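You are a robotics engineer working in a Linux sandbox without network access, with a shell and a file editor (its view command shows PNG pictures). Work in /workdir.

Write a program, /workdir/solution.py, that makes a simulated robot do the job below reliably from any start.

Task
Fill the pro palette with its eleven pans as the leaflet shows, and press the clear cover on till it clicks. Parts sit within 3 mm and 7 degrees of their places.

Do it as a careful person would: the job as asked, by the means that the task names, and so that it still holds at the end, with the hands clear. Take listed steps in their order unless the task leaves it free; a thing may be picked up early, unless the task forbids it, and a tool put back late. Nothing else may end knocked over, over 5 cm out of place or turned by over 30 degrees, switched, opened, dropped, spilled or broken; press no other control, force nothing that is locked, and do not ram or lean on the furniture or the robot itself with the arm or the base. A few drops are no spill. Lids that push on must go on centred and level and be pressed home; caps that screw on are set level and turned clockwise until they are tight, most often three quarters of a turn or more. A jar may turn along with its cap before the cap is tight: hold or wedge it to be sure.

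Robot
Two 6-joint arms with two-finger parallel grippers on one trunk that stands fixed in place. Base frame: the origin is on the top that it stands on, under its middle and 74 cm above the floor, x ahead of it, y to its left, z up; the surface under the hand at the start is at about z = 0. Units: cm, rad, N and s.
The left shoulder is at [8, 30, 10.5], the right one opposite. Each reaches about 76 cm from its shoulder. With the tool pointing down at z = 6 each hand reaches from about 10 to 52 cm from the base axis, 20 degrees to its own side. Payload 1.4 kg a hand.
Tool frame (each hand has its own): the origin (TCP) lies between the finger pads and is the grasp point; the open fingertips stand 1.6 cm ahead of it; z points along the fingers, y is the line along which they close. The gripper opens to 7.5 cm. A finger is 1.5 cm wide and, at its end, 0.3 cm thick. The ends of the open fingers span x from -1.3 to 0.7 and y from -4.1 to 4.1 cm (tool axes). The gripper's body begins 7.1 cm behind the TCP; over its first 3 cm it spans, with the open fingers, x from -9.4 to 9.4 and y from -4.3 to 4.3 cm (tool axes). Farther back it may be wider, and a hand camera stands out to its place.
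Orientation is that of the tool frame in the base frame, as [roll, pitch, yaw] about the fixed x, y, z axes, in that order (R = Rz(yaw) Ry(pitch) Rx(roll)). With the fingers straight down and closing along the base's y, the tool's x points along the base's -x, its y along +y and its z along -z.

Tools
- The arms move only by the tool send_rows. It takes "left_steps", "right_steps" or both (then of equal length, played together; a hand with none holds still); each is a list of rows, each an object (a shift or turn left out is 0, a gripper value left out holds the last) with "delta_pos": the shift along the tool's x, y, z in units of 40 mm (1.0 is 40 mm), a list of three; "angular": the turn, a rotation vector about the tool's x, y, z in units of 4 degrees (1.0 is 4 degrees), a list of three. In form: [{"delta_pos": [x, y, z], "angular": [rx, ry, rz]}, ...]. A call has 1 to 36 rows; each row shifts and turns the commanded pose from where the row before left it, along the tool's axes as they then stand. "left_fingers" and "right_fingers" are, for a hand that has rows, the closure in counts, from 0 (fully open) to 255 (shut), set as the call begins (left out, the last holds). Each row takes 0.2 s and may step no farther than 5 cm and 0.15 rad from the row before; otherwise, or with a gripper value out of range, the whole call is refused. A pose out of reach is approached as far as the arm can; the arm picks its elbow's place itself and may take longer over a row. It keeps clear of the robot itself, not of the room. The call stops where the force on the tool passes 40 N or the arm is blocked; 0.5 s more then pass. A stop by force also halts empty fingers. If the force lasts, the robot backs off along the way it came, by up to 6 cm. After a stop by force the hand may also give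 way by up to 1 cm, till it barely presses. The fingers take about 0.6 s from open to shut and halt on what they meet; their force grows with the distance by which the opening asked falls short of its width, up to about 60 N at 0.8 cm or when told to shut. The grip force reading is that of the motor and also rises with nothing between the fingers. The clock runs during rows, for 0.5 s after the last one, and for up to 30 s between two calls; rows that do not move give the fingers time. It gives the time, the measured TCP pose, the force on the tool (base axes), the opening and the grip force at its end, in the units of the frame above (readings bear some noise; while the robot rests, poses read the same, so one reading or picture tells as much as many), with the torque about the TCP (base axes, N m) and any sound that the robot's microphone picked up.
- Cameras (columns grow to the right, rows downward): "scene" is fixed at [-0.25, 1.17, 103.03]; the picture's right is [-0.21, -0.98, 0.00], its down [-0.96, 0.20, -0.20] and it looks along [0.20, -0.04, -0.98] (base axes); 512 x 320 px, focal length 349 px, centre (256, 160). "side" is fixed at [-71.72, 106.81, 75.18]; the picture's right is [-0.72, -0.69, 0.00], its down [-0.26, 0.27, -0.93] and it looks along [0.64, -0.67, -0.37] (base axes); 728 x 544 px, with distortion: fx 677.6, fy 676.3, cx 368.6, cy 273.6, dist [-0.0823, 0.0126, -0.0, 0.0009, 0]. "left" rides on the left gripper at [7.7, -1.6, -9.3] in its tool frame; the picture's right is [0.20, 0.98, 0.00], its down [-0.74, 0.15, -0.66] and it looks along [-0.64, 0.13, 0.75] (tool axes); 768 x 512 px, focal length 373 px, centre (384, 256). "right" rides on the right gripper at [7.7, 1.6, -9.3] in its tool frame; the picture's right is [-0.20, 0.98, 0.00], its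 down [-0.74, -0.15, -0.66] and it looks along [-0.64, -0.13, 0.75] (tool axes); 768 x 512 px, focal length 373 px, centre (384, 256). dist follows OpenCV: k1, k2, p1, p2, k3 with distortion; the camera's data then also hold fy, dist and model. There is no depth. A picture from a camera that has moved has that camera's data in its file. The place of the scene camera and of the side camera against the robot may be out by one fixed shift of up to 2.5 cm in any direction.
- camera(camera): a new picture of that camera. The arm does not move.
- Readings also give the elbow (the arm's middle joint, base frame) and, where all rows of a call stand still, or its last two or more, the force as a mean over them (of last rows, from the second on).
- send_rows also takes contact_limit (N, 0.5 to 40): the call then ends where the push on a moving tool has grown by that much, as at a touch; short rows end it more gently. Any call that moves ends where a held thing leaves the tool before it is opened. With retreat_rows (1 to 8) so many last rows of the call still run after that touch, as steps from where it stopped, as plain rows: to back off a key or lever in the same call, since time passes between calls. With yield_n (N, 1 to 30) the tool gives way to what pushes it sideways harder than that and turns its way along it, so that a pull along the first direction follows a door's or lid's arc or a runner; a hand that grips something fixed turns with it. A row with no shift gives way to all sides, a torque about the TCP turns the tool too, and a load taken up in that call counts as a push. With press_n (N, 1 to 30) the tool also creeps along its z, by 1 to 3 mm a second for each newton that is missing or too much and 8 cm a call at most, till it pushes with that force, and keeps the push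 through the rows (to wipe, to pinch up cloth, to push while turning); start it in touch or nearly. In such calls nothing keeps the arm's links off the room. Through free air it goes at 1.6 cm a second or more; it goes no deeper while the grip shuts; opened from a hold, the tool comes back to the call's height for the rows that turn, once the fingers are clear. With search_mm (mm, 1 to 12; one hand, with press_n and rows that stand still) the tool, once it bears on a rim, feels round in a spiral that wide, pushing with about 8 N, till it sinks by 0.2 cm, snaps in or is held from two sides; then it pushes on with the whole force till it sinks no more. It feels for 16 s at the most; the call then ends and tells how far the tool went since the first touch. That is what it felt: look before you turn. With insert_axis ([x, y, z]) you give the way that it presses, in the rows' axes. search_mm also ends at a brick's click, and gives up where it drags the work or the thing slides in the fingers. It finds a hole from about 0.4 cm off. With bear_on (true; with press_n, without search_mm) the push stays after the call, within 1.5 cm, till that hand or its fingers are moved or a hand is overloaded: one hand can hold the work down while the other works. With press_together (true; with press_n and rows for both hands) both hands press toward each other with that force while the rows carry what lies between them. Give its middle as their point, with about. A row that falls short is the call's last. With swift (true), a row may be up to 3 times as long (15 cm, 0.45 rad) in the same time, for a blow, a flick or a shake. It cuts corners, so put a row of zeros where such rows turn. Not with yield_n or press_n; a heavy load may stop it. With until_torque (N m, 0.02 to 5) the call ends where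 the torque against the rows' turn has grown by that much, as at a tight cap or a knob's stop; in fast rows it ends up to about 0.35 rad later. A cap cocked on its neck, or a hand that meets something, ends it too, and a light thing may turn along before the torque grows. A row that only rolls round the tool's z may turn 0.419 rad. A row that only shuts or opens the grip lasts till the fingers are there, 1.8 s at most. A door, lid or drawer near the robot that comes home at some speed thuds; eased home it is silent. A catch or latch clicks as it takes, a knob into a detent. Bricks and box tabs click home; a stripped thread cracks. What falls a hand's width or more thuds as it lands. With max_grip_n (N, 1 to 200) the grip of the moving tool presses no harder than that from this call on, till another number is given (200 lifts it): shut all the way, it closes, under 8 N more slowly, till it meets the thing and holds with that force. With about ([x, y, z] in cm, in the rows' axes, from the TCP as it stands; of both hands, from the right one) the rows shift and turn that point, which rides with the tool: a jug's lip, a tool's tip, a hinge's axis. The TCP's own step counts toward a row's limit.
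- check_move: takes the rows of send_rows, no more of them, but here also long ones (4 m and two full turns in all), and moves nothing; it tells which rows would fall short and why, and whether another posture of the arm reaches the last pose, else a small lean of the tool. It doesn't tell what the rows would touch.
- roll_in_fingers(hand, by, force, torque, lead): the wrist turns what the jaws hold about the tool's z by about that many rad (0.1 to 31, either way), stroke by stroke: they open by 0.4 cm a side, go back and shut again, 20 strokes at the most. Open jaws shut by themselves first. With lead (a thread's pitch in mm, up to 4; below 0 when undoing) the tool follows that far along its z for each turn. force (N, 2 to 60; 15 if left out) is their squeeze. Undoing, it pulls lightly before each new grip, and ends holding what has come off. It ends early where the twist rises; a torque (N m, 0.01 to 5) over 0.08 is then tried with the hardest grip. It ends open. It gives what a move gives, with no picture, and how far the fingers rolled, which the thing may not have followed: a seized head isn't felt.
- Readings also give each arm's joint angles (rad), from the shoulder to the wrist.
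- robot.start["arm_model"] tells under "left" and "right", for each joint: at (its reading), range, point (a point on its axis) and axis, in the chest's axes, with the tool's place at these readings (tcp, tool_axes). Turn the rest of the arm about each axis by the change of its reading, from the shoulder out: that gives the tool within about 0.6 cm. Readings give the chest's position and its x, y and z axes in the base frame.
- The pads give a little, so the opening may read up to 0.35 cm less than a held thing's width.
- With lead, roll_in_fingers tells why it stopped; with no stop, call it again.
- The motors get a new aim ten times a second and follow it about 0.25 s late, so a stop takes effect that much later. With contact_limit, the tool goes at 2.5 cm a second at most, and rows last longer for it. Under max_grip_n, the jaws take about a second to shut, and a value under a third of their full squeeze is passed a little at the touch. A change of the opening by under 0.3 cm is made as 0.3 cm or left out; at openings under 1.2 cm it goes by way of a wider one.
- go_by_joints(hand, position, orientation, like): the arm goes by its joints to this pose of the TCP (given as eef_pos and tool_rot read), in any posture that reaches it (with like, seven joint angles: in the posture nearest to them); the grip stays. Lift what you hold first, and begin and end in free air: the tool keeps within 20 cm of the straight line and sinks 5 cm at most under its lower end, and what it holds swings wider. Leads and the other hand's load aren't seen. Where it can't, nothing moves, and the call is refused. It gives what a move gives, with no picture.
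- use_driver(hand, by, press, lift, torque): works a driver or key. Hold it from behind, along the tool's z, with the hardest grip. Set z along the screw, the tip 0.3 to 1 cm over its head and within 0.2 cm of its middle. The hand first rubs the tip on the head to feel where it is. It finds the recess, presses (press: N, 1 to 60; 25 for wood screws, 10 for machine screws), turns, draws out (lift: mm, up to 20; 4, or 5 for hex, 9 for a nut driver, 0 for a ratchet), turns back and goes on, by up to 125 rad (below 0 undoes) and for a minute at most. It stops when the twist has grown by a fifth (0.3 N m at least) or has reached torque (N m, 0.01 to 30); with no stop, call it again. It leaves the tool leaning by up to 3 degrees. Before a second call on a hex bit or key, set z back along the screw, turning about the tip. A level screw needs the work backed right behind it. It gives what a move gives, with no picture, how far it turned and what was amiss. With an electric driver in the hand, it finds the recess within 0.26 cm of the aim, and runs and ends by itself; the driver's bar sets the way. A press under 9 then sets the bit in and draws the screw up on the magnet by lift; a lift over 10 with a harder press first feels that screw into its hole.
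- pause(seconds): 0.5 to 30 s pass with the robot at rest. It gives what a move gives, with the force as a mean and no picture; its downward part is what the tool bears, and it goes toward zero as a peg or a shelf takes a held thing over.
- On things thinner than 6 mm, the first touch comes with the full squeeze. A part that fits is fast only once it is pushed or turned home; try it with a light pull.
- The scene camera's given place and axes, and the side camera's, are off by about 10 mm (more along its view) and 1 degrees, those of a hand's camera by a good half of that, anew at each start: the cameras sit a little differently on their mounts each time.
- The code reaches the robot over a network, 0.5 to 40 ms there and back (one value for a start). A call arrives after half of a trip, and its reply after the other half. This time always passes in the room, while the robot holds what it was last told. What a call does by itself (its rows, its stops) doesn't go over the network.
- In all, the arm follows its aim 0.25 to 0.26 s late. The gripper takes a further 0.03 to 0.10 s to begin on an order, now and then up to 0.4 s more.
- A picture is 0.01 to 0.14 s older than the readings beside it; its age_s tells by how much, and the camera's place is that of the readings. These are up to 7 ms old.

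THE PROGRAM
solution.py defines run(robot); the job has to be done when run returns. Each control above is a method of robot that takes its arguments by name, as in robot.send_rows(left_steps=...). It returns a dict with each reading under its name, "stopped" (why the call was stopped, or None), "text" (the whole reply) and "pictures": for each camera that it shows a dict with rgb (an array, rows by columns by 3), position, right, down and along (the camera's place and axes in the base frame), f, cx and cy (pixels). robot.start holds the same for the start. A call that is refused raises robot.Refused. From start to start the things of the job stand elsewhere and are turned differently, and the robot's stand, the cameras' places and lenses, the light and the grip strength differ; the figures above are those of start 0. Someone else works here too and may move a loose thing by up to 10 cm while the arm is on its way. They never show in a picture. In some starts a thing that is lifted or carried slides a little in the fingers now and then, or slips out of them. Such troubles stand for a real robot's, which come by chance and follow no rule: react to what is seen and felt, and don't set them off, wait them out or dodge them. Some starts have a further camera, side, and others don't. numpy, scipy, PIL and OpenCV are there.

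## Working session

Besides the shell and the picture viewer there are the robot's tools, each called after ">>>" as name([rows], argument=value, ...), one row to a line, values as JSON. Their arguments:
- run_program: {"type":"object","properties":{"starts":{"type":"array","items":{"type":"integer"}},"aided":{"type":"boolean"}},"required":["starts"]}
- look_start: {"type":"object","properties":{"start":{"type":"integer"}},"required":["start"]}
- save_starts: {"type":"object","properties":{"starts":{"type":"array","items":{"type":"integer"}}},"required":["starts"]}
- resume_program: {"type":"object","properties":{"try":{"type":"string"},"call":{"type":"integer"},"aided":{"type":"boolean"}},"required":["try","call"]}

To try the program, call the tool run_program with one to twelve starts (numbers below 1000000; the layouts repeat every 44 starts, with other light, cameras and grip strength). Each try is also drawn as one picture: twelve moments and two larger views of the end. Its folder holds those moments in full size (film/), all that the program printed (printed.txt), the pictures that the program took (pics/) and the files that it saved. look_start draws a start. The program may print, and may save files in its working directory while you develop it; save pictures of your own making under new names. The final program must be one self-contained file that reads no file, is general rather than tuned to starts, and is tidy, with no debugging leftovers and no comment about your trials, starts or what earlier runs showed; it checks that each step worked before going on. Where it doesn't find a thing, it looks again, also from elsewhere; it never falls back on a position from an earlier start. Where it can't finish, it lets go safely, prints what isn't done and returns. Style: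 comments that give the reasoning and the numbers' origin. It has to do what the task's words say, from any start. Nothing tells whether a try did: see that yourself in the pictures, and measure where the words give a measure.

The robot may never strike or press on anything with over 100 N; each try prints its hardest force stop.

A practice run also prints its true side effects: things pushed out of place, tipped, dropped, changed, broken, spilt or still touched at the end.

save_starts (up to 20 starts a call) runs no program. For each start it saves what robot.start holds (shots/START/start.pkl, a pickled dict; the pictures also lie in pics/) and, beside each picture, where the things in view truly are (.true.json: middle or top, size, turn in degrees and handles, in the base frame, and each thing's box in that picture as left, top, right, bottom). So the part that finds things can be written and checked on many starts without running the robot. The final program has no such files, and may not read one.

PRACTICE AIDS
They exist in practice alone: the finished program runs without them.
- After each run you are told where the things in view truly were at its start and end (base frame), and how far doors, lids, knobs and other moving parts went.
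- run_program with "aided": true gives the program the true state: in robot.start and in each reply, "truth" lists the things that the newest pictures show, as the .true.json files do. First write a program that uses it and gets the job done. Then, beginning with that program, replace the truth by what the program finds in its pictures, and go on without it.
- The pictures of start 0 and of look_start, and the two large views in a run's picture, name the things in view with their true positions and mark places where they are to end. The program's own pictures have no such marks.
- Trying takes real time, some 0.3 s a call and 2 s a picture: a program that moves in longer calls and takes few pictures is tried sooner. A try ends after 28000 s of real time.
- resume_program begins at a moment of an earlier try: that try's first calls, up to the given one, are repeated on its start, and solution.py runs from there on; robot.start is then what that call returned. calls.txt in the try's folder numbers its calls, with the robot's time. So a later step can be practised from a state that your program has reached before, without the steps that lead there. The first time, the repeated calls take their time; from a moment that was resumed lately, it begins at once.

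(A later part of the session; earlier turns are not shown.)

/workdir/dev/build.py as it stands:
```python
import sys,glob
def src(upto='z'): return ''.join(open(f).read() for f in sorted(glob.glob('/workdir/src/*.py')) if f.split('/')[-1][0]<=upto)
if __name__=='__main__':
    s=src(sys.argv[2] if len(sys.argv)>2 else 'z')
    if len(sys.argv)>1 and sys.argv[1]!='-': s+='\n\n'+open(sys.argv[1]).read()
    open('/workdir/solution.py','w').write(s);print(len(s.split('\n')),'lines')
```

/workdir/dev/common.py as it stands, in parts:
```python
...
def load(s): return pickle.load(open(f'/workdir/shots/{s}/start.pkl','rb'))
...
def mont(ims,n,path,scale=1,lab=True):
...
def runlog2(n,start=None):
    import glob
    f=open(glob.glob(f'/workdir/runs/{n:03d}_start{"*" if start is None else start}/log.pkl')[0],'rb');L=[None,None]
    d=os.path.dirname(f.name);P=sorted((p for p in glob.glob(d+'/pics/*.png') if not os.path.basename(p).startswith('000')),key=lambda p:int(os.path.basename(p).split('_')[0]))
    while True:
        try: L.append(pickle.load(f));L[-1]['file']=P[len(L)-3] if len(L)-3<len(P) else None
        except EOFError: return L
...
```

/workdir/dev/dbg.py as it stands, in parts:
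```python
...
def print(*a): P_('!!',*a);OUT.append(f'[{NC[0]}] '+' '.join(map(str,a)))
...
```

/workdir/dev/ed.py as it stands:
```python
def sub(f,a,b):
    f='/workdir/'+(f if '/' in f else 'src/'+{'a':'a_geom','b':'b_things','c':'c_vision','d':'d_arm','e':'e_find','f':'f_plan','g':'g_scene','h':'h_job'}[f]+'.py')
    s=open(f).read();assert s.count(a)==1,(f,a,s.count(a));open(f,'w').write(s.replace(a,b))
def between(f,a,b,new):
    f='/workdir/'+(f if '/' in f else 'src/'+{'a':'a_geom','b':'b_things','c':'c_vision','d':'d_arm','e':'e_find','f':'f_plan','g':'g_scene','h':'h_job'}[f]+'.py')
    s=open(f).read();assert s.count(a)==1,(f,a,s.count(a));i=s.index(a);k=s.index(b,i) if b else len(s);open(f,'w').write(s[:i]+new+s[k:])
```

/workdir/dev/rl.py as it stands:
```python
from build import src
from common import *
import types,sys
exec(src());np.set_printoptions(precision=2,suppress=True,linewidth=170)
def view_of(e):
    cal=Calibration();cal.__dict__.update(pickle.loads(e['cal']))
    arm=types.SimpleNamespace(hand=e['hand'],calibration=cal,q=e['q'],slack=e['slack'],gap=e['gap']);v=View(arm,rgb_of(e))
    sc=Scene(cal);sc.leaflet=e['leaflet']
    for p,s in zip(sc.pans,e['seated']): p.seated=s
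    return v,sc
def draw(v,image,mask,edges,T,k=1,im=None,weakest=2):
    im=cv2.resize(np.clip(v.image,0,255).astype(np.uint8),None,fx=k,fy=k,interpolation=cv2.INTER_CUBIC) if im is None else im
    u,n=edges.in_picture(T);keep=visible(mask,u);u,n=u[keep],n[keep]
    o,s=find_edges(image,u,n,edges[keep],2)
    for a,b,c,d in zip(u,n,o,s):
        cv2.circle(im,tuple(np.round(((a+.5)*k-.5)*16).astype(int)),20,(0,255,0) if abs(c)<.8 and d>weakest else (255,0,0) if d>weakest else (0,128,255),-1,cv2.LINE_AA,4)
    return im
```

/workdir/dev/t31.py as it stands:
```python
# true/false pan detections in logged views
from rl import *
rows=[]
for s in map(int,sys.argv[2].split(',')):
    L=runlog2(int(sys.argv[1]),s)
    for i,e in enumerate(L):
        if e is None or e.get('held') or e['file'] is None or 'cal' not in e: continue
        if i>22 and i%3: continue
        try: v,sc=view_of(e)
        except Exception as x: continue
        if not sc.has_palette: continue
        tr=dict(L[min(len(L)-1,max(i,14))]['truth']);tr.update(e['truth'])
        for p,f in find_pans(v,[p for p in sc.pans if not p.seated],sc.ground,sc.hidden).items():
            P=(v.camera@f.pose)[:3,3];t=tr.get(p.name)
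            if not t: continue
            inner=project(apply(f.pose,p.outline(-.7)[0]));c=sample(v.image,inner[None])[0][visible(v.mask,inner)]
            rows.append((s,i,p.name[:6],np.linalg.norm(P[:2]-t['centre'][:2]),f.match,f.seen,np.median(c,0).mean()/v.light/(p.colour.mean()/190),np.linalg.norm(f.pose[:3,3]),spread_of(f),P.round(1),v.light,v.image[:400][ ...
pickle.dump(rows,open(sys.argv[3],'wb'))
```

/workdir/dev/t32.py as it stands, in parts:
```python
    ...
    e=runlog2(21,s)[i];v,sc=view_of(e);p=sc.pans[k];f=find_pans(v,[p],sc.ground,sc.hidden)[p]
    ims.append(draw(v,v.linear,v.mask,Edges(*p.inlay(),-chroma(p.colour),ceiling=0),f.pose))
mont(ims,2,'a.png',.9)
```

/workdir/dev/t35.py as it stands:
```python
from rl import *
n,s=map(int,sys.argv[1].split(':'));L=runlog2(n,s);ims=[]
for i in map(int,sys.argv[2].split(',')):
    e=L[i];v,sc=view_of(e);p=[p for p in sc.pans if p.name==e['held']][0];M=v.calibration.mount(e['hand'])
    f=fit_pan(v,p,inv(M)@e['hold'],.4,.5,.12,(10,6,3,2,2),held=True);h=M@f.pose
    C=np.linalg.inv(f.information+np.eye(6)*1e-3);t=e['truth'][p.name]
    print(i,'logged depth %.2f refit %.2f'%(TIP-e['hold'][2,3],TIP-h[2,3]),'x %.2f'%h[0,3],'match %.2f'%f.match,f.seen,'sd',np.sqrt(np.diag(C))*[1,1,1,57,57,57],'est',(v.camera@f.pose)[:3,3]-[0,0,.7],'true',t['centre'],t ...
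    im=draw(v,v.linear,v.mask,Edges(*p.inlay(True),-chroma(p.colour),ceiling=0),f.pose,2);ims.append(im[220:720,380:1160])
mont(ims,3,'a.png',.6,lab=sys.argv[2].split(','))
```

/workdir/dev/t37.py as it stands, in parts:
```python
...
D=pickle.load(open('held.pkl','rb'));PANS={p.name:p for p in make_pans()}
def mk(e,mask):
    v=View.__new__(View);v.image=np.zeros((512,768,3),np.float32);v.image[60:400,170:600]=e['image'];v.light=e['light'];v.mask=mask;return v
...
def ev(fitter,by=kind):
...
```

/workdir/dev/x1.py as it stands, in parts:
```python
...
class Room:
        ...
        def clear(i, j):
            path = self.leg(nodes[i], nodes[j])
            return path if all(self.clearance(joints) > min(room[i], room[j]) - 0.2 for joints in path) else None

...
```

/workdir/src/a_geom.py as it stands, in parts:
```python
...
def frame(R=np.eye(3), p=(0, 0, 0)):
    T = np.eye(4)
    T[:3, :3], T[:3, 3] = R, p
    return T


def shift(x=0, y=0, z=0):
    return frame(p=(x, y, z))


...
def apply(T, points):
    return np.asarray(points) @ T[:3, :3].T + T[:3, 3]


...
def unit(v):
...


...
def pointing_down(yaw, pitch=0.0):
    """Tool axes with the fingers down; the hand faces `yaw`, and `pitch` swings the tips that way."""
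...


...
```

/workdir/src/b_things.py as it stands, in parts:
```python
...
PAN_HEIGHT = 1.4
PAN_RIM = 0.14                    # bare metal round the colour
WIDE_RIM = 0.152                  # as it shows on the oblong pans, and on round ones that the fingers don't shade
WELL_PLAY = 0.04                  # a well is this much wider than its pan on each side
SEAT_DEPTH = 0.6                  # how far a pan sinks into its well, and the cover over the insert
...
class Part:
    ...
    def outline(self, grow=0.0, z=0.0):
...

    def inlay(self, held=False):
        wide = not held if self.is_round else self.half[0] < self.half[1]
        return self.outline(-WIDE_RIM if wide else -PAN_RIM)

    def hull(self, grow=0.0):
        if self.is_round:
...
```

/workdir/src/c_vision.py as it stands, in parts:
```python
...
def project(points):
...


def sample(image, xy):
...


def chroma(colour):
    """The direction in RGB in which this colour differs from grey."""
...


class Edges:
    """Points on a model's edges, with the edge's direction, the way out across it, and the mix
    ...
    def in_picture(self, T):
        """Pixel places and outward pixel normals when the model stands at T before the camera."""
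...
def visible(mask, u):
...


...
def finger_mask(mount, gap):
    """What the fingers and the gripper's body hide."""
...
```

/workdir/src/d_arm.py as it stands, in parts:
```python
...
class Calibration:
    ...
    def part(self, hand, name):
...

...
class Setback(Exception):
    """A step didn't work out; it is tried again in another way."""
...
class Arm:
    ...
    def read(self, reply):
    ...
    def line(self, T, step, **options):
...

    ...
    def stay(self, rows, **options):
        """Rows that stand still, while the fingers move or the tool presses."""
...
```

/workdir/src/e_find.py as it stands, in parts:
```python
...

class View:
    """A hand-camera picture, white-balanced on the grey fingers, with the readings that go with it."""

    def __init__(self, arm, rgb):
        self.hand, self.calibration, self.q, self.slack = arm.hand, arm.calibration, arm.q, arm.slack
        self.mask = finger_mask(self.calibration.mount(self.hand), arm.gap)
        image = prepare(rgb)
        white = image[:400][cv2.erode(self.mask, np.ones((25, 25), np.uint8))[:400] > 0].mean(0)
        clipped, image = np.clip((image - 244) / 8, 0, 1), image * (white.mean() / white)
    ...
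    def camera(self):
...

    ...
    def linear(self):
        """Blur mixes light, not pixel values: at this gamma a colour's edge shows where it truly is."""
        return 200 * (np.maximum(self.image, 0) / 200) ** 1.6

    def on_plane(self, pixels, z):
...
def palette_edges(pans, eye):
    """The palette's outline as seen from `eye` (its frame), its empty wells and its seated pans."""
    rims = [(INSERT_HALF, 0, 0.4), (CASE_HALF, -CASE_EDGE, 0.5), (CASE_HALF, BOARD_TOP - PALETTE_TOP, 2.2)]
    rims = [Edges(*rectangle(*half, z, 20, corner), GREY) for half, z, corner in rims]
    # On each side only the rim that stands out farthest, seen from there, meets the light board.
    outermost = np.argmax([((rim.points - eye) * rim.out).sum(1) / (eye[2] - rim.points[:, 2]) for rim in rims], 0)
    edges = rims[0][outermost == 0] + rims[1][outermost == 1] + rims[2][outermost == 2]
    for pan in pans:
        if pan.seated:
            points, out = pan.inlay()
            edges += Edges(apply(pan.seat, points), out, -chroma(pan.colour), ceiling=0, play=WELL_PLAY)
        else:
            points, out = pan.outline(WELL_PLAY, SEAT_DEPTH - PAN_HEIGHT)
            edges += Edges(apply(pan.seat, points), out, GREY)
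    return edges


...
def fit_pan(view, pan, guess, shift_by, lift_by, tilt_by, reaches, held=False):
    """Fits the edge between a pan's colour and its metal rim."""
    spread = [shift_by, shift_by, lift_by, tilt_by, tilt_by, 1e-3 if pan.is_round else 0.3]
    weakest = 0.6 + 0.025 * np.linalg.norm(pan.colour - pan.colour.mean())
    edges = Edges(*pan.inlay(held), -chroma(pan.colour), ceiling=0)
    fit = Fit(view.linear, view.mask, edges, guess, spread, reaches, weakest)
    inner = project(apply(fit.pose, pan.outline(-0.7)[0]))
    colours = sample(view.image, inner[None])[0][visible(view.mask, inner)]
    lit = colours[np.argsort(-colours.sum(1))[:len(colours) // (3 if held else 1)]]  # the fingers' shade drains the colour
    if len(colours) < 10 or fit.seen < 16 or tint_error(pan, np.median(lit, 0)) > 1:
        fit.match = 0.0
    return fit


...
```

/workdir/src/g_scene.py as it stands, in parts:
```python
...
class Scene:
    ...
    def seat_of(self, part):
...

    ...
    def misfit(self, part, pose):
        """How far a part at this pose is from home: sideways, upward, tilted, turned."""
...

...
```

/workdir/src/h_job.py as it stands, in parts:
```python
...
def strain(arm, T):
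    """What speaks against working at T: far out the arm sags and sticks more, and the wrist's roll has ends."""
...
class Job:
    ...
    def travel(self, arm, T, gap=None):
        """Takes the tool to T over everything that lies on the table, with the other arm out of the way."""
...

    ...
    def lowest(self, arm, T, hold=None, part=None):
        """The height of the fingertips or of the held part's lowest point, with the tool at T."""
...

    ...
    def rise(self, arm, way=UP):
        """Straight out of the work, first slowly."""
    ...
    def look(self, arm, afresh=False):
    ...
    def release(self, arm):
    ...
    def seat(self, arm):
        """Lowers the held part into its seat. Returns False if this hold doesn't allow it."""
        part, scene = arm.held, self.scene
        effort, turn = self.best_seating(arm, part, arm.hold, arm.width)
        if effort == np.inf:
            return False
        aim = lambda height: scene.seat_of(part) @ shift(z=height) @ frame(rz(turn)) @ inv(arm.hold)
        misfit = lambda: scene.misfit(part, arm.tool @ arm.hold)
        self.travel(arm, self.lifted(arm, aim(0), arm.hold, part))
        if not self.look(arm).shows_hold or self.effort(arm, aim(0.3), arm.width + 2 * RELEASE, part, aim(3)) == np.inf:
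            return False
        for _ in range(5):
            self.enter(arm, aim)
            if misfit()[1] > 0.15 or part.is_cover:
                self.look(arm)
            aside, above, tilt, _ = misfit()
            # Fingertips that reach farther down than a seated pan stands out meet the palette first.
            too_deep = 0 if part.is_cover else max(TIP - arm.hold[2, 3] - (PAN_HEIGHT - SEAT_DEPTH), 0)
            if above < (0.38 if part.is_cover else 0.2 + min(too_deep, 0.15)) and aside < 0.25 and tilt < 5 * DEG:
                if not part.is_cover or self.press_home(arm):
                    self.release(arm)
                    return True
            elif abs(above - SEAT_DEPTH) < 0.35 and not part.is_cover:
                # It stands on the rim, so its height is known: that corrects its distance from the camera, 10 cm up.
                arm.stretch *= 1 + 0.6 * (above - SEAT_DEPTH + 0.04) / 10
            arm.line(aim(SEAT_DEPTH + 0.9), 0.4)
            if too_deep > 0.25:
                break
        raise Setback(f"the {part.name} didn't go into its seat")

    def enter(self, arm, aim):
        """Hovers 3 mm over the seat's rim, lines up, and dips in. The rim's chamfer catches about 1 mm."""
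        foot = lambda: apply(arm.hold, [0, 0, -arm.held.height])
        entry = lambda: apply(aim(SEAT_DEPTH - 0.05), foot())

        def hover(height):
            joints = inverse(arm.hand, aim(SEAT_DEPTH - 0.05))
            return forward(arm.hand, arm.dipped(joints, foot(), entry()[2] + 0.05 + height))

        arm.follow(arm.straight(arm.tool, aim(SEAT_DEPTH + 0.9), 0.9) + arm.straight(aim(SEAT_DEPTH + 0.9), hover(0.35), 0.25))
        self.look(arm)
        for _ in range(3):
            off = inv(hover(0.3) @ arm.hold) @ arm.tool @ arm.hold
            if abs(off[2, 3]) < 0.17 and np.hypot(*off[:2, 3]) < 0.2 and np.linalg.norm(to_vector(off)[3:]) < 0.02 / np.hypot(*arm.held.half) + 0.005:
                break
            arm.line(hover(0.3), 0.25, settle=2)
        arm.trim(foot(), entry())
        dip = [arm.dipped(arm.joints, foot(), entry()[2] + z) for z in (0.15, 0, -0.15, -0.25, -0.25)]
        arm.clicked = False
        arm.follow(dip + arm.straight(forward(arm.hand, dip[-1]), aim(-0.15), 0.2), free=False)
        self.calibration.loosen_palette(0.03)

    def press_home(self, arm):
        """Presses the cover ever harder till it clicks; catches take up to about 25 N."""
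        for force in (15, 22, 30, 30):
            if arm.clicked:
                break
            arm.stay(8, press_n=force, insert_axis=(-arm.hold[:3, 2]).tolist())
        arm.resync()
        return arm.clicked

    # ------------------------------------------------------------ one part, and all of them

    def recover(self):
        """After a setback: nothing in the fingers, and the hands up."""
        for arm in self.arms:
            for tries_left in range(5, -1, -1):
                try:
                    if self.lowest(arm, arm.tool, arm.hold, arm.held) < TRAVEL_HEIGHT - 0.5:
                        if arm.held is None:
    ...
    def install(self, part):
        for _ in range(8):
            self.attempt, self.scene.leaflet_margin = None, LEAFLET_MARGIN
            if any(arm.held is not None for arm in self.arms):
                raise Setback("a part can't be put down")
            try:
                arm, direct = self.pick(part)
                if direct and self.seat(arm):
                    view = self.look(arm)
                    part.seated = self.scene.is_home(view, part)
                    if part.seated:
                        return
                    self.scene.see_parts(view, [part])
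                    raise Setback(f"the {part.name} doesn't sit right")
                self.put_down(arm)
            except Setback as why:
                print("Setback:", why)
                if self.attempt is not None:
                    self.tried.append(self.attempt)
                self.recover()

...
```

```bash
cd /workdir/dev; cat > t41.py <<'EOF'
from t37 import *
import t37
Z=np.zeros((512,768),np.uint8)
t37.D[:]=[e for e in D if e['name'][:4] in('blue',) and (e['n'],e['s']) in ((21,22),(21,26),(21,40),(22,16),(22,1),(22,8),(21,24),(22,14))]
ims=[];seen=set()
import itertools
for e in t37.D:
    key=(e['n'],e['s'],e['hand'])
    if key in seen: continue
    seen.add(key);p=PANS[e['name']];v=mk(e,Z);f=fit_pan(v,p,inv(e['M'])@e['first'],.4,.5,.12,(10,6,3,2,2),held=True)
    pts,out=p.outline(0,-.7);eye=inv(f.pose)[:3,3];k=np.argsort(-(out@unit(eye)))[:5];c=sample(v.image,project(apply(f.pose,pts[k]))[None])[0].mean(0)
    u,n=Edges(*p.outline(-.15),GREY).in_picture(f.pose);s=np.arange(-5,8.)
    prof=sample(v.image,u[:,None]+s[None,:,None]*n[:,None]).mean(0)
    print(key,'z err %.2f'%(apply(e['cam']@f.pose,[0,0,-.7])-e['rel'])[2],'side',(c/c.mean()).round(3));print('   R',prof[:,0].round().astype(int),'\n   B',prof[:,2].round().astype(int))
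    x,y=project(apply(f.pose,[0,0,-.4])).astype(int);ims.append(np.clip(v.image[y-65:y+65,x-65:x+65]*1.4,0,255).astype(np.uint8))
mont(ims,5,'a.png',2.1)
EOF
python t41.py
```

```text
(21, 22, 'right') z err 0.27 side [0.96 1.   1.04]
   R [33 33 32 37 66 96 89 80 75 73 71 70 70] 
   B [ 85  85  81  78  97 116  99  87  81  79  77  75  75]
(21, 24, 'right') z err -0.08 side [0.98 1.   1.02]
   R [34 34 34 36 48 70 88 94 93 92 91 90 89] 
   B [102 101 100  98  98 104 106 104 100  98  96  95  94]
(21, 26, 'left') z err 0.23 side [0.97 0.99 1.04]
   R [29 29 28 30 41 60 70 72 71 71 70 68 66] 
   B [81 80 78 75 77 83 82 78 76 76 75 72 71]
(21, 40, 'left') z err -0.05 side [0.96 0.99 1.05]
   R [33 33 32 33 45 62 71 76 80 78 76 71 69] 
   B [93 92 91 88 91 95 88 86 89 87 84 79 76]
(21, 40, 'right') z err 0.23 side [0.96 1.   1.04]
   R [29 29 28 35 61 83 78 70 66 64 63 62 63] 
   B [ 73  72  69  70  88 101  88  77  72  71  69  68  68]
(22, 1, 'left') z err 0.19 side [0.96 1.   1.04]
   R [35 35 34 42 64 85 85 82 83 86 85 83 82] 
   B [ 97  96  94  95 106 113 100  89  90  93  91  89  87]
(22, 1, 'right') z err 0.30 side [0.96 1.   1.04]
   R [ 40  40  38  40  85 127 104  89  85  86  86  85  83] 
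   B [ 99  99  94  87 120 149 114  96  91  92  92  92  90]
(22, 14, 'right') z err 0.01 side [0.97 1.   1.03]
   R [ 35  34  34  41  64  92 100  95  93  95  95  93  92] 
   B [ 94  93  90  90 103 118 114 104 101 102 102 100  98]
(22, 16, 'right') z err 0.13 side [0.97 1.   1.03]
   R [ 33  33  32  35  72 106  92  87  92  94  95  96  98] 
   B [ 91  90  85  79 104 127 102  94 100 102 102 101 101]
(22, 8, 'right') z err 0.01 side [0.98 1.   1.02]
   R [ 36  36  36  36  46  78  91  94  93  97 100 100 101] 
   B [102 101  99  95  93 107 104 100  98 102 105 105 106]
```

View /workdir/dev/a.png

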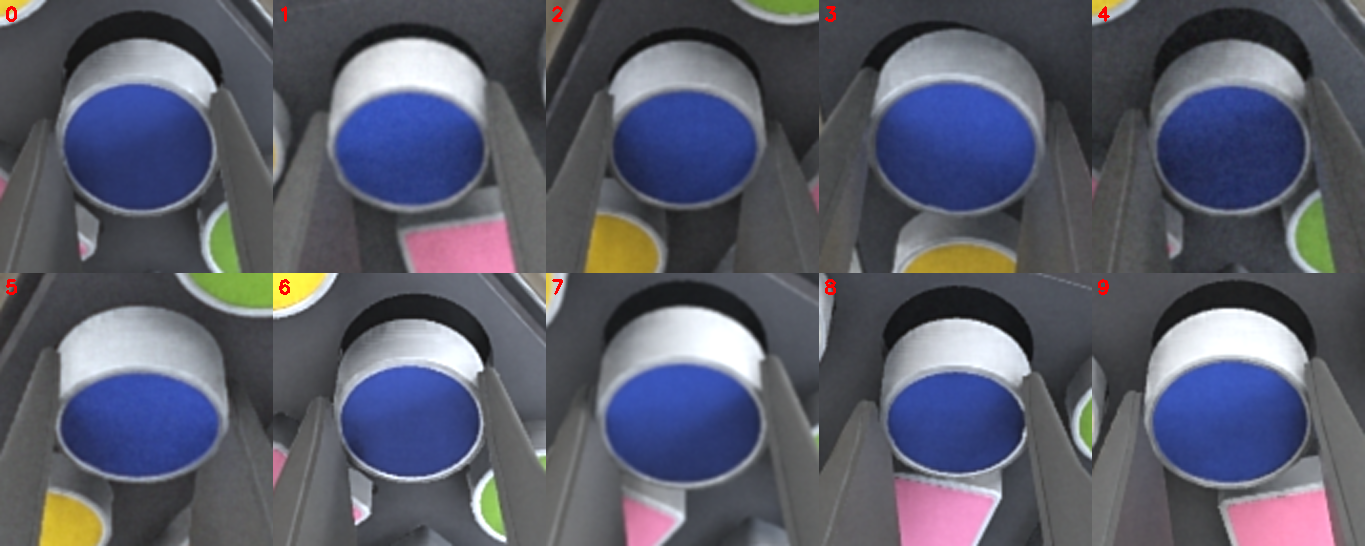

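```bash
cd /workdir/dev; cat > t42.py <<'EOF'
from t37 import *
Z=np.zeros((512,768),np.uint8)
seen=set();E=[]
for e in D:
    k=(e['n'],e['s'],e['hand'],e['name'])
    if k not in seen: seen.add(k);E.append(e)
D.clear();rim=np.array([.97,1,1.04])
def test(gamma,k,rimw=.15):
    R={}
    for e in E:
        p=PANS[e['name']];im=np.zeros((512,768,3),np.float32);im[60:400,170:600]=200*(e['image'].astype(np.float32)/200)**gamma
        r=unit(rim**gamma);c=p.colour**gamma;mix=-unit(c-r*(c@r))+k*r*np.clip((160-p.colour.mean())/80,0,1)
        f=Fit(im,Z,Edges(*p.outline(-rimw),mix,ceiling=np.inf if k else 0),inv(e['M'])@e['first'],[.4,.4,.5,.12,.12,1e-3 if p.is_round else .3],(10,6,3,2,2),.6)
        err=apply(e['cam']@f.pose,[0,0,-1.4])-e['rel']+[0,0,.7];back=unit((e['cam']@f.pose)[:2,3]-e['cam'][:2,3])
        R.setdefault(p.name[:4],[]).append([err[2],err[:2]@back])
    A=np.vstack(list(R.values()))
    print(gamma,k,'all z %.3f±%.3f foot %.3f±%.3f |'%(A[:,0].mean(),A[:,0].std(),A[:,1].mean(),A[:,1].std()),' '.join('%s %.0f±%.0f'%(n,100*np.mean(r,0)[1],100*np.std(r,0)[1]) for n,r in R.items()),flush=True)
for g in map(float,sys.argv[1:]):
    for k in (0,.15,.3,.6): test(g,k)
EOF
python t42.py 1 1.3 1.6 2
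```

```text
1.0 0 all z -0.084±0.077 foot 0.083±0.070 | high 2±3 cont 8±5 face 2±3 oran 8±4 pink 7±3 red  9±5 gree 12±7 purp 14±5 teal 11±11 yell 8±3 blue 10±11
1.0 0.15 all z -0.070±0.062 foot 0.070±0.059 | high 2±3 cont 4±3 face 1±3 oran 6±4 pink 7±3 red  6±5 gree 12±5 purp 12±4 teal 10±8 yell 9±4 blue 8±8
1.0 0.3 all z -0.066±0.062 foot 0.067±0.061 | high 2±3 cont 4±3 face 1±4 oran 5±4 pink 7±3 red  5±5 gree 11±6 purp 12±4 teal 9±8 yell 10±3 blue 8±8
1.0 0.6 all z -0.061±0.069 foot 0.062±0.067 | high 2±3 cont 4±3 face -1±5 oran 3±4 pink 7±3 red  4±5 gree 12±5 purp 11±4 teal 7±9 yell 11±4 blue 8±8
1.3 0 all z -0.031±0.071 foot 0.047±0.058 | high 4±3 cont 5±4 face 2±3 oran 8±5 pink 9±3 red  7±5 gree 4±5 purp 5±6 teal 3±9 yell 5±3 blue 1±8
1.3 0.15 all z -0.046±0.056 foot 0.055±0.052 | high 4±3 cont 3±3 face 2±3 oran 5±4 pink 9±3 red  4±5 gree 8±5 purp 9±4 teal 6±8 yell 6±3 blue 5±7
1.3 0.3 all z -0.046±0.059 foot 0.054±0.057 | high 4±3 cont 3±3 face 2±4 oran 4±4 pink 9±3 red  3±5 gree 9±6 purp 9±4 teal 5±9 yell 7±3 blue 6±8
1.3 0.6 all z -0.045±0.066 foot 0.052±0.065 | high 4±3 cont 3±3 face -1±5 oran 2±4 pink 9±3 red  3±4 gree 9±6 purp 10±4 teal 4±10 yell 8±4 blue 6±8
1.6 0 all z 0.006±0.085 foot 0.021±0.072 | high 5±3 cont -2±5 face 2±3 oran 9±6 pink 11±4 red  3±6 gree -1±5 purp 0±6 teal -2±8 yell 2±4 blue -4±8
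1.6 0.15 all z -0.023±0.065 foot 0.040±0.057 | high 5±3 cont 2±3 face 2±3 oran 5±5 pink 11±4 red  1±5 gree 5±4 purp 6±4 teal 1±9 yell 4±4 blue 2±7
1.6 0.3 all z -0.030±0.061 foot 0.044±0.059 | high 5±3 cont 2±3 face 2±3 oran 3±4 pink 11±4 red  1±4 gree 6±6 purp 7±4 teal 2±9 yell 5±4 blue 4±8
1.6 0.6 all z -0.030±0.069 foot 0.042±0.069 | high 5±3 cont 2±3 face 0±5 oran 1±4 pink 11±4 red  1±4 gree 7±6 purp 8±4 teal 1±12 yell 6±4 blue 4±8
2.0 0 all z 0.033±0.110 foot 0.002±0.096 | high 6±4 cont -7±7 face 3±3 oran 11±7 pink 15±5 red  -3±9 gree -6±4 purp -4±6 teal -6±8 yell 1±5 blue -8±8
2.0 0.15 all z 0.002±0.086 foot 0.025±0.076 | high 6±4 cont -0±3 face 3±3 oran 6±7 pink 15±5 red  -3±5 gree 1±5 purp 2±4 teal -4±10 yell 2±4 blue -1±7
2.0 0.3 all z -0.008±0.080 foot 0.029±0.073 | high 6±4 cont 1±3 face 3±3 oran 3±6 pink 15±5 red  -2±5 gree 3±6 purp 4±5 teal -3±10 yell 3±4 blue 0±8
2.0 0.6 all z -0.008±0.094 foot 0.027±0.092 | high 6±4 cont 1±3 face 2±4 oran -1±5 pink 15±5 red  -7±14 gree 3±8 purp 6±5 teal -2±13 yell 4±4 blue 2±8
```

```bash
cd /workdir/dev; cat > e15.py <<'EOF'
from ed import *
sub('b','''PAN_RIM = 0.14                    # bare metal round the colour
WIDE_RIM = 0.152                  # as it shows on the oblong pans, and on round ones that the fingers don't shade
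''','''PAN_RIM = 0.155                   # bare metal round the colour
METAL = np.array([0.97, 1, 1.04])  # its tint
''')
sub('b','''    def inlay(self, held=False):
        wide = not held if self.is_round else self.half[0] < self.half[1]
        return self.outline(-WIDE_RIM if wide else -PAN_RIM)

''','')
sub('e','points, out = pan.inlay()','points, out = pan.outline(-PAN_RIM)')
sub('e','''    edges = Edges(*pan.inlay(held), -chroma(pan.colour), ceiling=0)
    fit = Fit(view.linear, view.mask, edges, guess, spread, reaches, weakest)
''','''    edges, mask = Edges(*pan.outline(-PAN_RIM), -chroma(pan.colour), ceiling=0), view.mask
    if held:
        # This near, the rim is wide enough to show its own tint and, round a dark pan, its brightness; the
        # fingers hide none of it. Every tenth of a pixel counts: it is 0.25 mm in the pan's distance.
        metal, colour = unit(METAL ** GAMMA), pan.colour ** GAMMA
        rises = unit(metal * (colour @ metal) - colour) + 0.15 * metal * np.clip(2 - pan.colour.mean() / 80, 0, 1)
        edges, mask = Edges(edges.points, edges.out, rises), np.zeros_like(mask)
    fit = Fit(view.linear, mask, edges, guess, spread, reaches, weakest)
''')
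sub('e','''        """Blur mixes light, not pixel values: at this gamma a colour's edge shows where it truly is."""
        return 200 * (np.maximum(self.image, 0) / 200) ** 1.6
''','''        return 200 * (np.maximum(self.image, 0) / 200) ** GAMMA
''')
sub('e','''class View:''','''GAMMA = 1.6  # blur mixes light, not pixel values: at this gamma a colour's edge shows where it truly is


class View:''')
EOF
python e15.py; grep -n "inlay" ../src/*; sed -i 's/p.inlay(True)/p.outline(-.155)/; s/p.inlay()/p.outline(-.155)/' t3[25].py; python - <<'EOF'
from t37 import *
ev(lambda e,p:fit_pan(mk(e,finger_mask(e['M'],e['gap'])),p,inv(e['M'])@e['first'],.4,.5,.12,(10,6,3,2,2),held=True),lambda e:e['name'][:5])
EOF
python t35.py 22:13 39,41,43,45,47,49; python t35.py 22:14 51,52,53
```

```text
blue      64 z  0.03±0.08 fwd -0.03±0.07 side -0.01±0.06 y -0.01±0.02 tilt  0.08±0.43 match 1.00 seen 40
conto     40 z  0.01±0.04 fwd -0.02±0.03 side -0.01±0.02 y -0.00±0.02 tilt  0.00±0.29 match 1.00 seen 40
face      37 z -0.00±0.03 fwd  0.00±0.03 side  0.01±0.03 y -0.01±0.02 tilt -0.01±0.45 match 0.99 seen 40
green     38 z  0.01±0.05 fwd  0.00±0.04 side  0.00±0.04 y -0.02±0.02 tilt  0.61±0.56 match 0.99 seen 40
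highl     54 z -0.05±0.03 fwd  0.03±0.03 side  0.01±0.03 y -0.01±0.02 tilt -0.24±0.59 match 0.99 seen 40
orang     33 z -0.00±0.04 fwd  0.02±0.05 side -0.01±0.03 y -0.01±0.02 tilt  0.52±0.43 match 0.99 seen 40
pink      39 z -0.05±0.04 fwd  0.06±0.04 side  0.01±0.03 y -0.02±0.03 tilt  0.94±0.72 match 0.99 seen 40
purpl     31 z -0.02±0.07 fwd  0.02±0.04 side -0.01±0.03 y -0.02±0.02 tilt  0.24±0.35 match 1.00 seen 40
red l     45 z  0.04±0.04 fwd -0.05±0.04 side  0.01±0.03 y -0.01±0.02 tilt  0.26±0.49 match 1.00 seen 40
teal      71 z  0.05±0.10 fwd -0.04±0.07 side  0.00±0.06 y -0.01±0.03 tilt -0.07±1.15 match 0.98 seen 40
yello     48 z  0.05±0.03 fwd -0.02±0.04 side  0.02±0.03 y -0.02±0.02 tilt  0.00±0.33 match 1.00 seen 40
39 logged depth 0.65 refit 0.71 x -0.28 match 1.00 40 sd [0.05 0.01 0.03 0.6  0.3  0.46] est [ 26.89 -19.2    6.39] true [26.6, -19.5, 6.3] 0 [5.6, 7.1]
41 logged depth 0.65 refit 0.72 x -0.28 match 1.00 40 sd [0.05 0.01 0.03 0.59 0.3  0.46] est [ 26.84 -19.17   3.2 ] true [26.6, -19.5, 3.2] 1 [2.4, 3.9]
43 logged depth 0.64 refit 0.72 x -0.27 match 1.00 40 sd [0.05 0.01 0.03 0.59 0.3  0.45] est [ 26.79 -19.16   3.2 ] true [26.6, -19.5, 3.1] 0 [2.4, 3.9]
45 logged depth 0.64 refit 0.72 x -0.27 match 1.00 40 sd [0.05 0.01 0.03 0.59 0.3  0.46] est [ 26.8  -19.15   3.2 ] true [26.6, -19.5, 3.1] 0 [2.4, 3.9]
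47 logged depth 0.66 refit 0.72 x -0.27 match 1.00 40 sd [0.05 0.01 0.03 0.59 0.3  0.46] est [ 26.81 -19.08   3.19] true [26.6, -19.5, 3.1] 1 [2.4, 3.9]
49 logged depth 0.66 refit 0.71 x -0.28 match 1.00 40 sd [0.05 0.01 0.03 0.6  0.3  0.46] est [ 26.79 -19.09   3.21] true [26.6, -19.5, 3.2] 1 [2.4, 3.9]
51 logged depth 1.10 refit 1.04 x -0.10 match 1.00 40 sd [   0.03    0.02    0.04    1.34    1.15 1794.24] est [ 22.07 -11.67   6.58] true [22.6, -11.7, 6.6] 1 [5.8, 7.3]
52 logged depth 1.08 refit 1.03 x -0.10 match 1.00 40 sd [   0.03    0.02    0.04    0.66    1.   1799.92] est [ 21.89 -11.53   3.9 ] true [22.5, -11.5, 3.9] 1 [3.2, 4.6]
53 logged depth 1.08 refit 1.03 x -0.11 match 1.00 40 sd [   0.03    0.02    0.04    0.6     1.41 1796.84] est [ 21.79 -11.7    3.27] true [22.4, -11.7, 3.3] 0 [2.6, 4.0]
```

```bash
cd /workdir/dev; rm held.pkl; cat > t43.py <<'EOF'
# lying pans seen from near, palette in view
from rl import *
import glob,re
R={}
for d in sorted(glob.glob('/workdir/runs/02[12]_*')):
    n,s=int(d.split('/')[-1][:3]),int(d.split('start')[-1]);L=runlog2(n,s)
    for m in re.finditer(r'look (\d+) .*pal (\S+)/(\d+) .*corr [\d.]+ [\d.]+ \n',open(d+'/dbg.txt').read()):
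        i=int(m[1]);e=L[i]
        if int(m[3])<180 or i<10 or e['held'] or e['gap']<1: continue
        v,sc=view_of(e);pal=np.array(e['truth']['pro palette']['centre'])+[0,0,1];P=v.calibration.palette
        for p in sc.pans:
            t=e['truth'].get(p.name)
            if not t or t['tilt']>1: continue
            T=P@frame(rz((t['yaw']+90)*DEG),np.array(t['centre'])-pal+[0,0,.7]);g=inv(v.camera)@T
            if np.linalg.norm(g[:3,3])>22 or not visible(v.mask,project(apply(g,p.outline()[0]))).mean()>.8: continue
            o=[]
            for k in (0,1):
                edges=Edges(*p.outline(-PAN_RIM),-chroma(p.colour),ceiling=0)
                if k:
                    metal,colour=unit(METAL**GAMMA),p.colour**GAMMA
                    edges=Edges(edges.points,edges.out,unit(metal*(colour@metal)-colour)+.15*metal*np.clip(2-p.colour.mean()/80,0,1))
                f=Fit(v.linear,v.mask,edges,g,[1,1,1,.015,.015,1e-3 if p.is_round else .3],(6,6,4,2,2),1);o+=[(v.camera@f.pose-T)[2,3],f.match]
            if o[1]>.8: R.setdefault((p.seated,p.name[:4]),[]).append(o)
for k,r in sorted(R.items()):
    r=np.array(r);print(k,len(r),'old %.2f±%.2f m %.2f   new %.2f±%.2f m %.2f'%(r[:,0].mean(),r[:,0].std(),r[:,1].mean(),r[:,2].mean(),r[:,2].std(),r[:,3].mean()))
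EOF
python t43.py
```

```text
(False, 'blue') 37 old -0.04±0.21 m 0.95   new 0.04±0.06 m 1.00
(False, 'cont') 28 old -0.08±0.05 m 1.00   new 0.02±0.02 m 1.00
(False, 'face') 24 old -0.03±0.04 m 1.00   new -0.03±0.04 m 1.00
(False, 'gree') 29 old 0.02±0.05 m 1.00   new 0.05±0.06 m 1.00
(False, 'high') 34 old -0.11±0.10 m 1.00   new 0.00±0.06 m 1.00
(False, 'oran') 33 old 0.09±0.04 m 1.00   new 0.09±0.03 m 1.00
(False, 'pink') 37 old 0.08±0.02 m 1.00   new 0.08±0.03 m 1.00
(False, 'purp') 25 old -0.07±0.12 m 0.96   new 0.01±0.05 m 1.00
(False, 'red ') 29 old 0.17±0.06 m 1.00   new 0.11±0.04 m 1.00
(False, 'teal') 37 old -0.12±0.10 m 0.97   new -0.01±0.08 m 1.00
(False, 'yell') 33 old -0.04±0.04 m 1.00   new -0.04±0.05 m 1.00
(True, 'blue') 22 old -0.12±0.07 m 0.99   new -0.02±0.02 m 1.00
(np.True_, 'cont') 95 old -0.06±0.07 m 1.00   new 0.03±0.03 m 1.00
(True, 'face') 58 old -0.02±0.04 m 1.00   new -0.01±0.03 m 1.00
(True, 'gree') 95 old 0.01±0.05 m 1.00   new 0.02±0.05 m 1.00
(np.True_, 'high') 54 old -0.07±0.11 m 1.00   new 0.02±0.06 m 1.00
(np.True_, 'oran') 126 old 0.14±0.03 m 1.00   new 0.12±0.03 m 1.00
(np.True_, 'pink') 73 old 0.11±0.03 m 0.99   new 0.12±0.04 m 0.99
(True, 'purp') 73 old -0.05±0.11 m 0.95   new -0.03±0.04 m 1.00
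(np.True_, 'red ') 67 old 0.18±0.06 m 1.00   new 0.11±0.04 m 1.00
(True, 'teal') 16 old -0.06±0.17 m 0.98   new -0.05±0.04 m 1.00
(True, 'yell') 44 old -0.03±0.04 m 1.00   new -0.03±0.04 m 1.00
```

```bash
cd /workdir/dev; cat > e16.py <<'EOF'
from ed import *
between('e','    edges, mask = Edges(*pan.outline(-PAN_RIM)','    inner = project','''    outline = pan.outline(-(SQUARE_RIM if len(pan.symmetry) == 4 and not held else PAN_RIM))
    edges = Edges(*outline, -chroma(pan.colour), ceiling=0)
    if np.linalg.norm(guess[:3, 3]) < 23:
        # This near, the rim is wide enough to show its own tint and, round a dark pan, its brightness.
        # That counts: a tenth of a pixel is 0.25 mm in a held pan's distance.
        metal, colour = unit(METAL ** GAMMA), pan.colour ** GAMMA
        edges = Edges(*outline, unit(metal * (colour @ metal) - colour) + 0.15 * metal * np.clip(2 - pan.colour.mean() / 80, 0, 1))
    fit = Fit(view.linear, view.mask * (not held), edges, guess, spread, reaches, weakest)  # the fingers hide none of a held one
''')
sub('b','''PAN_RIM = 0.155                   # bare metal round the colour
METAL = np.array([0.97, 1, 1.04])  # its tint
''','''PAN_RIM = 0.155                   # bare metal round the colour
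SQUARE_RIM = 0.145                # as it shows on a square pan, unless the fingers shade it
METAL = np.array([0.97, 1, 1.04])  # its tint
''')
between('h','''            # Fingertips that reach farther down''','''    def enter(self''','''            if above < (0.38 if part.is_cover else 0.2 + min(too_deep, 0.15)) and aside < 0.25 and tilt < 5 * DEG:
                self.release(arm)
                return True
            if abs(above - SEAT_DEPTH) < 0.3 and not part.is_cover and too_deep < 0.2:
                # It stands on the rim, so its height is known: that corrects its distance from the camera, 10 cm up.
                arm.stretch *= 1 + 0.6 * (above - SEAT_DEPTH + 0.04) / 10
            arm.line(aim(SEAT_DEPTH + 0.9), 0.4)
            if too_deep > 0.25:
                break
        raise Setback(f"the {part.name} didn't go into its seat")

''')
sub('h','''            aside, above, tilt, _ = misfit()
''','''            aside, above, tilt, _ = misfit()
            # Fingertips that reach farther down than a seated pan stands out meet the palette first.
            too_deep = max(-self.lowest(arm, inv(arm.hold)) - (part.height - SEAT_DEPTH), 0)
''')
between('h','    def press_home(self, arm):','    # ------------------------------------------------------------ one part','''    def press_home(self):
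        """Presses on the middle of the cover's handle with shut fingers till it clicks. Returns the arm that did.

        While gripped, the cover would tilt with the yielding wrist and bear on one edge.
        """
        top = self.scene.seat_of(self.scene.cover) @ shift(z=HANDLE_HEIGHT + 0.4 + TIP)
        arm, T = min(((arm, top @ frame(pointing_down(yaw))) for arm in self.arms for yaw in np.arange(4) * np.pi / 2),
                     key=lambda option: strain(*option))
        self.travel(arm, shift(z=2) @ T, gap=0)
        self.look(arm)
        for _ in range(2):
            arm.line(T, 0.5)
        for force in (15, 23, 30, 30):  # catches take up to about 25 N
            arm.stay(10, press_n=force)
            if arm.clicked or arm.partner.clicked:
                break
        self.rise(arm)
        if not (arm.clicked or arm.partner.clicked):
            raise Setback("the cover didn't click")
        return arm

''')
sub('h','        arm.clicked = False\n','        arm.clicked = arm.partner.clicked = False\n')
sub('h','''                    view = self.look(arm)
                    part.seated =''','''                    view = self.look(self.press_home() if part.is_cover else arm)
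                    part.seated =''')
EOF
python e16.py; sed -n '/def seat(self/,/def enter/p' ../src/h_job.py; (python t31.py 21 18,40,9,4,3,26 o1.pkl & python t31.py 21 12,22,38,2,15,24 o2.pkl; wait); python - <<'EOF'
import pickle,numpy as np
R=pickle.load(open('o1.pkl','rb'))+pickle.load(open('o2.pkl','rb'))
good=[r for r in R if r[3]<3.5];print(len(R),len(good),np.percentile([r[4] for r in good],[0,1,5]))
for r in R:
    if r[3]>=3.5: print(*[f'{x:.2f}' if isinstance(x,float) else x for x in r[:10]])
EOF
```

```text
    def seat(self, arm):
        """Lowers the held part into its seat. Returns False if this hold doesn't allow it."""
        part, scene = arm.held, self.scene
        effort, turn = self.best_seating(arm, part, arm.hold, arm.width)
        if effort == np.inf:
            return False
        aim = lambda height: scene.seat_of(part) @ shift(z=height) @ frame(rz(turn)) @ inv(arm.hold)
        misfit = lambda: scene.misfit(part, arm.tool @ arm.hold)
        self.travel(arm, self.lifted(arm, aim(0), arm.hold, part))
        if not self.look(arm).shows_hold or self.effort(arm, aim(0.3), arm.width + 2 * RELEASE, part, aim(3)) == np.inf:
            return False
        for _ in range(5):
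            self.enter(arm, aim)
            if misfit()[1] > 0.15 or part.is_cover:
                self.look(arm)
            aside, above, tilt, _ = misfit()
            # Fingertips that reach farther down than a seated pan stands out meet the palette first.
            too_deep = max(-self.lowest(arm, inv(arm.hold)) - (part.height - SEAT_DEPTH), 0)
            if above < (0.38 if part.is_cover else 0.2 + min(too_deep, 0.15)) and aside < 0.25 and tilt < 5 * DEG:
                self.release(arm)
                return True
            if abs(above - SEAT_DEPTH) < 0.3 and not part.is_cover and too_deep < 0.2:
                # It stands on the rim, so its height is known: that corrects its distance from the camera, 10 cm up.
                arm.stretch *= 1 + 0.6 * (above - SEAT_DEPTH + 0.04) / 10
            arm.line(aim(SEAT_DEPTH + 0.9), 0.4)
            if too_deep > 0.25:
                break
        raise Setback(f"the {part.name} didn't go into its seat")

    def enter(self, arm, aim):
786 776 [0.85714286 0.9        0.95238095]
18 11 face p 36.09 0.96 27 0.84 59.48 8.25 [ 36.7 -39.3   2.8]
18 15 orange 66.93 0.83 18 1.21 31.31 4.27 [ 33.8 -50.9   1.5]
40 2 highli 22.62 1.00 19 0.71 26.40 10.00 [ 19.6 -21.5   2.3]
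4 4 highli 19.10 1.00 16 0.70 51.55 10.00 [ 41.3 -35.8   2.5]
3 7 highli 23.13 0.91 22 0.70 43.07 10.00 [ 26.4 -39.3   2.1]
26 6 red li 21.32 0.85 34 0.85 29.50 2.83 [30.7  0.4  2.2]
26 13 orange 57.31 0.97 31 1.20 27.47 0.41 [ 28.4 -33.5   2.5]
12 9 contou 45.79 0.93 29 1.89 58.92 9.47 [ 27.7 -43.4   1.9]
12 22 pink l 4.03 0.97 40 0.89 56.35 1.11 [ 47.  -37.4   1.8]
15 14 orange 57.97 0.95 19 0.89 22.38 3.88 [ 24.6 -42.2   2.2]
```

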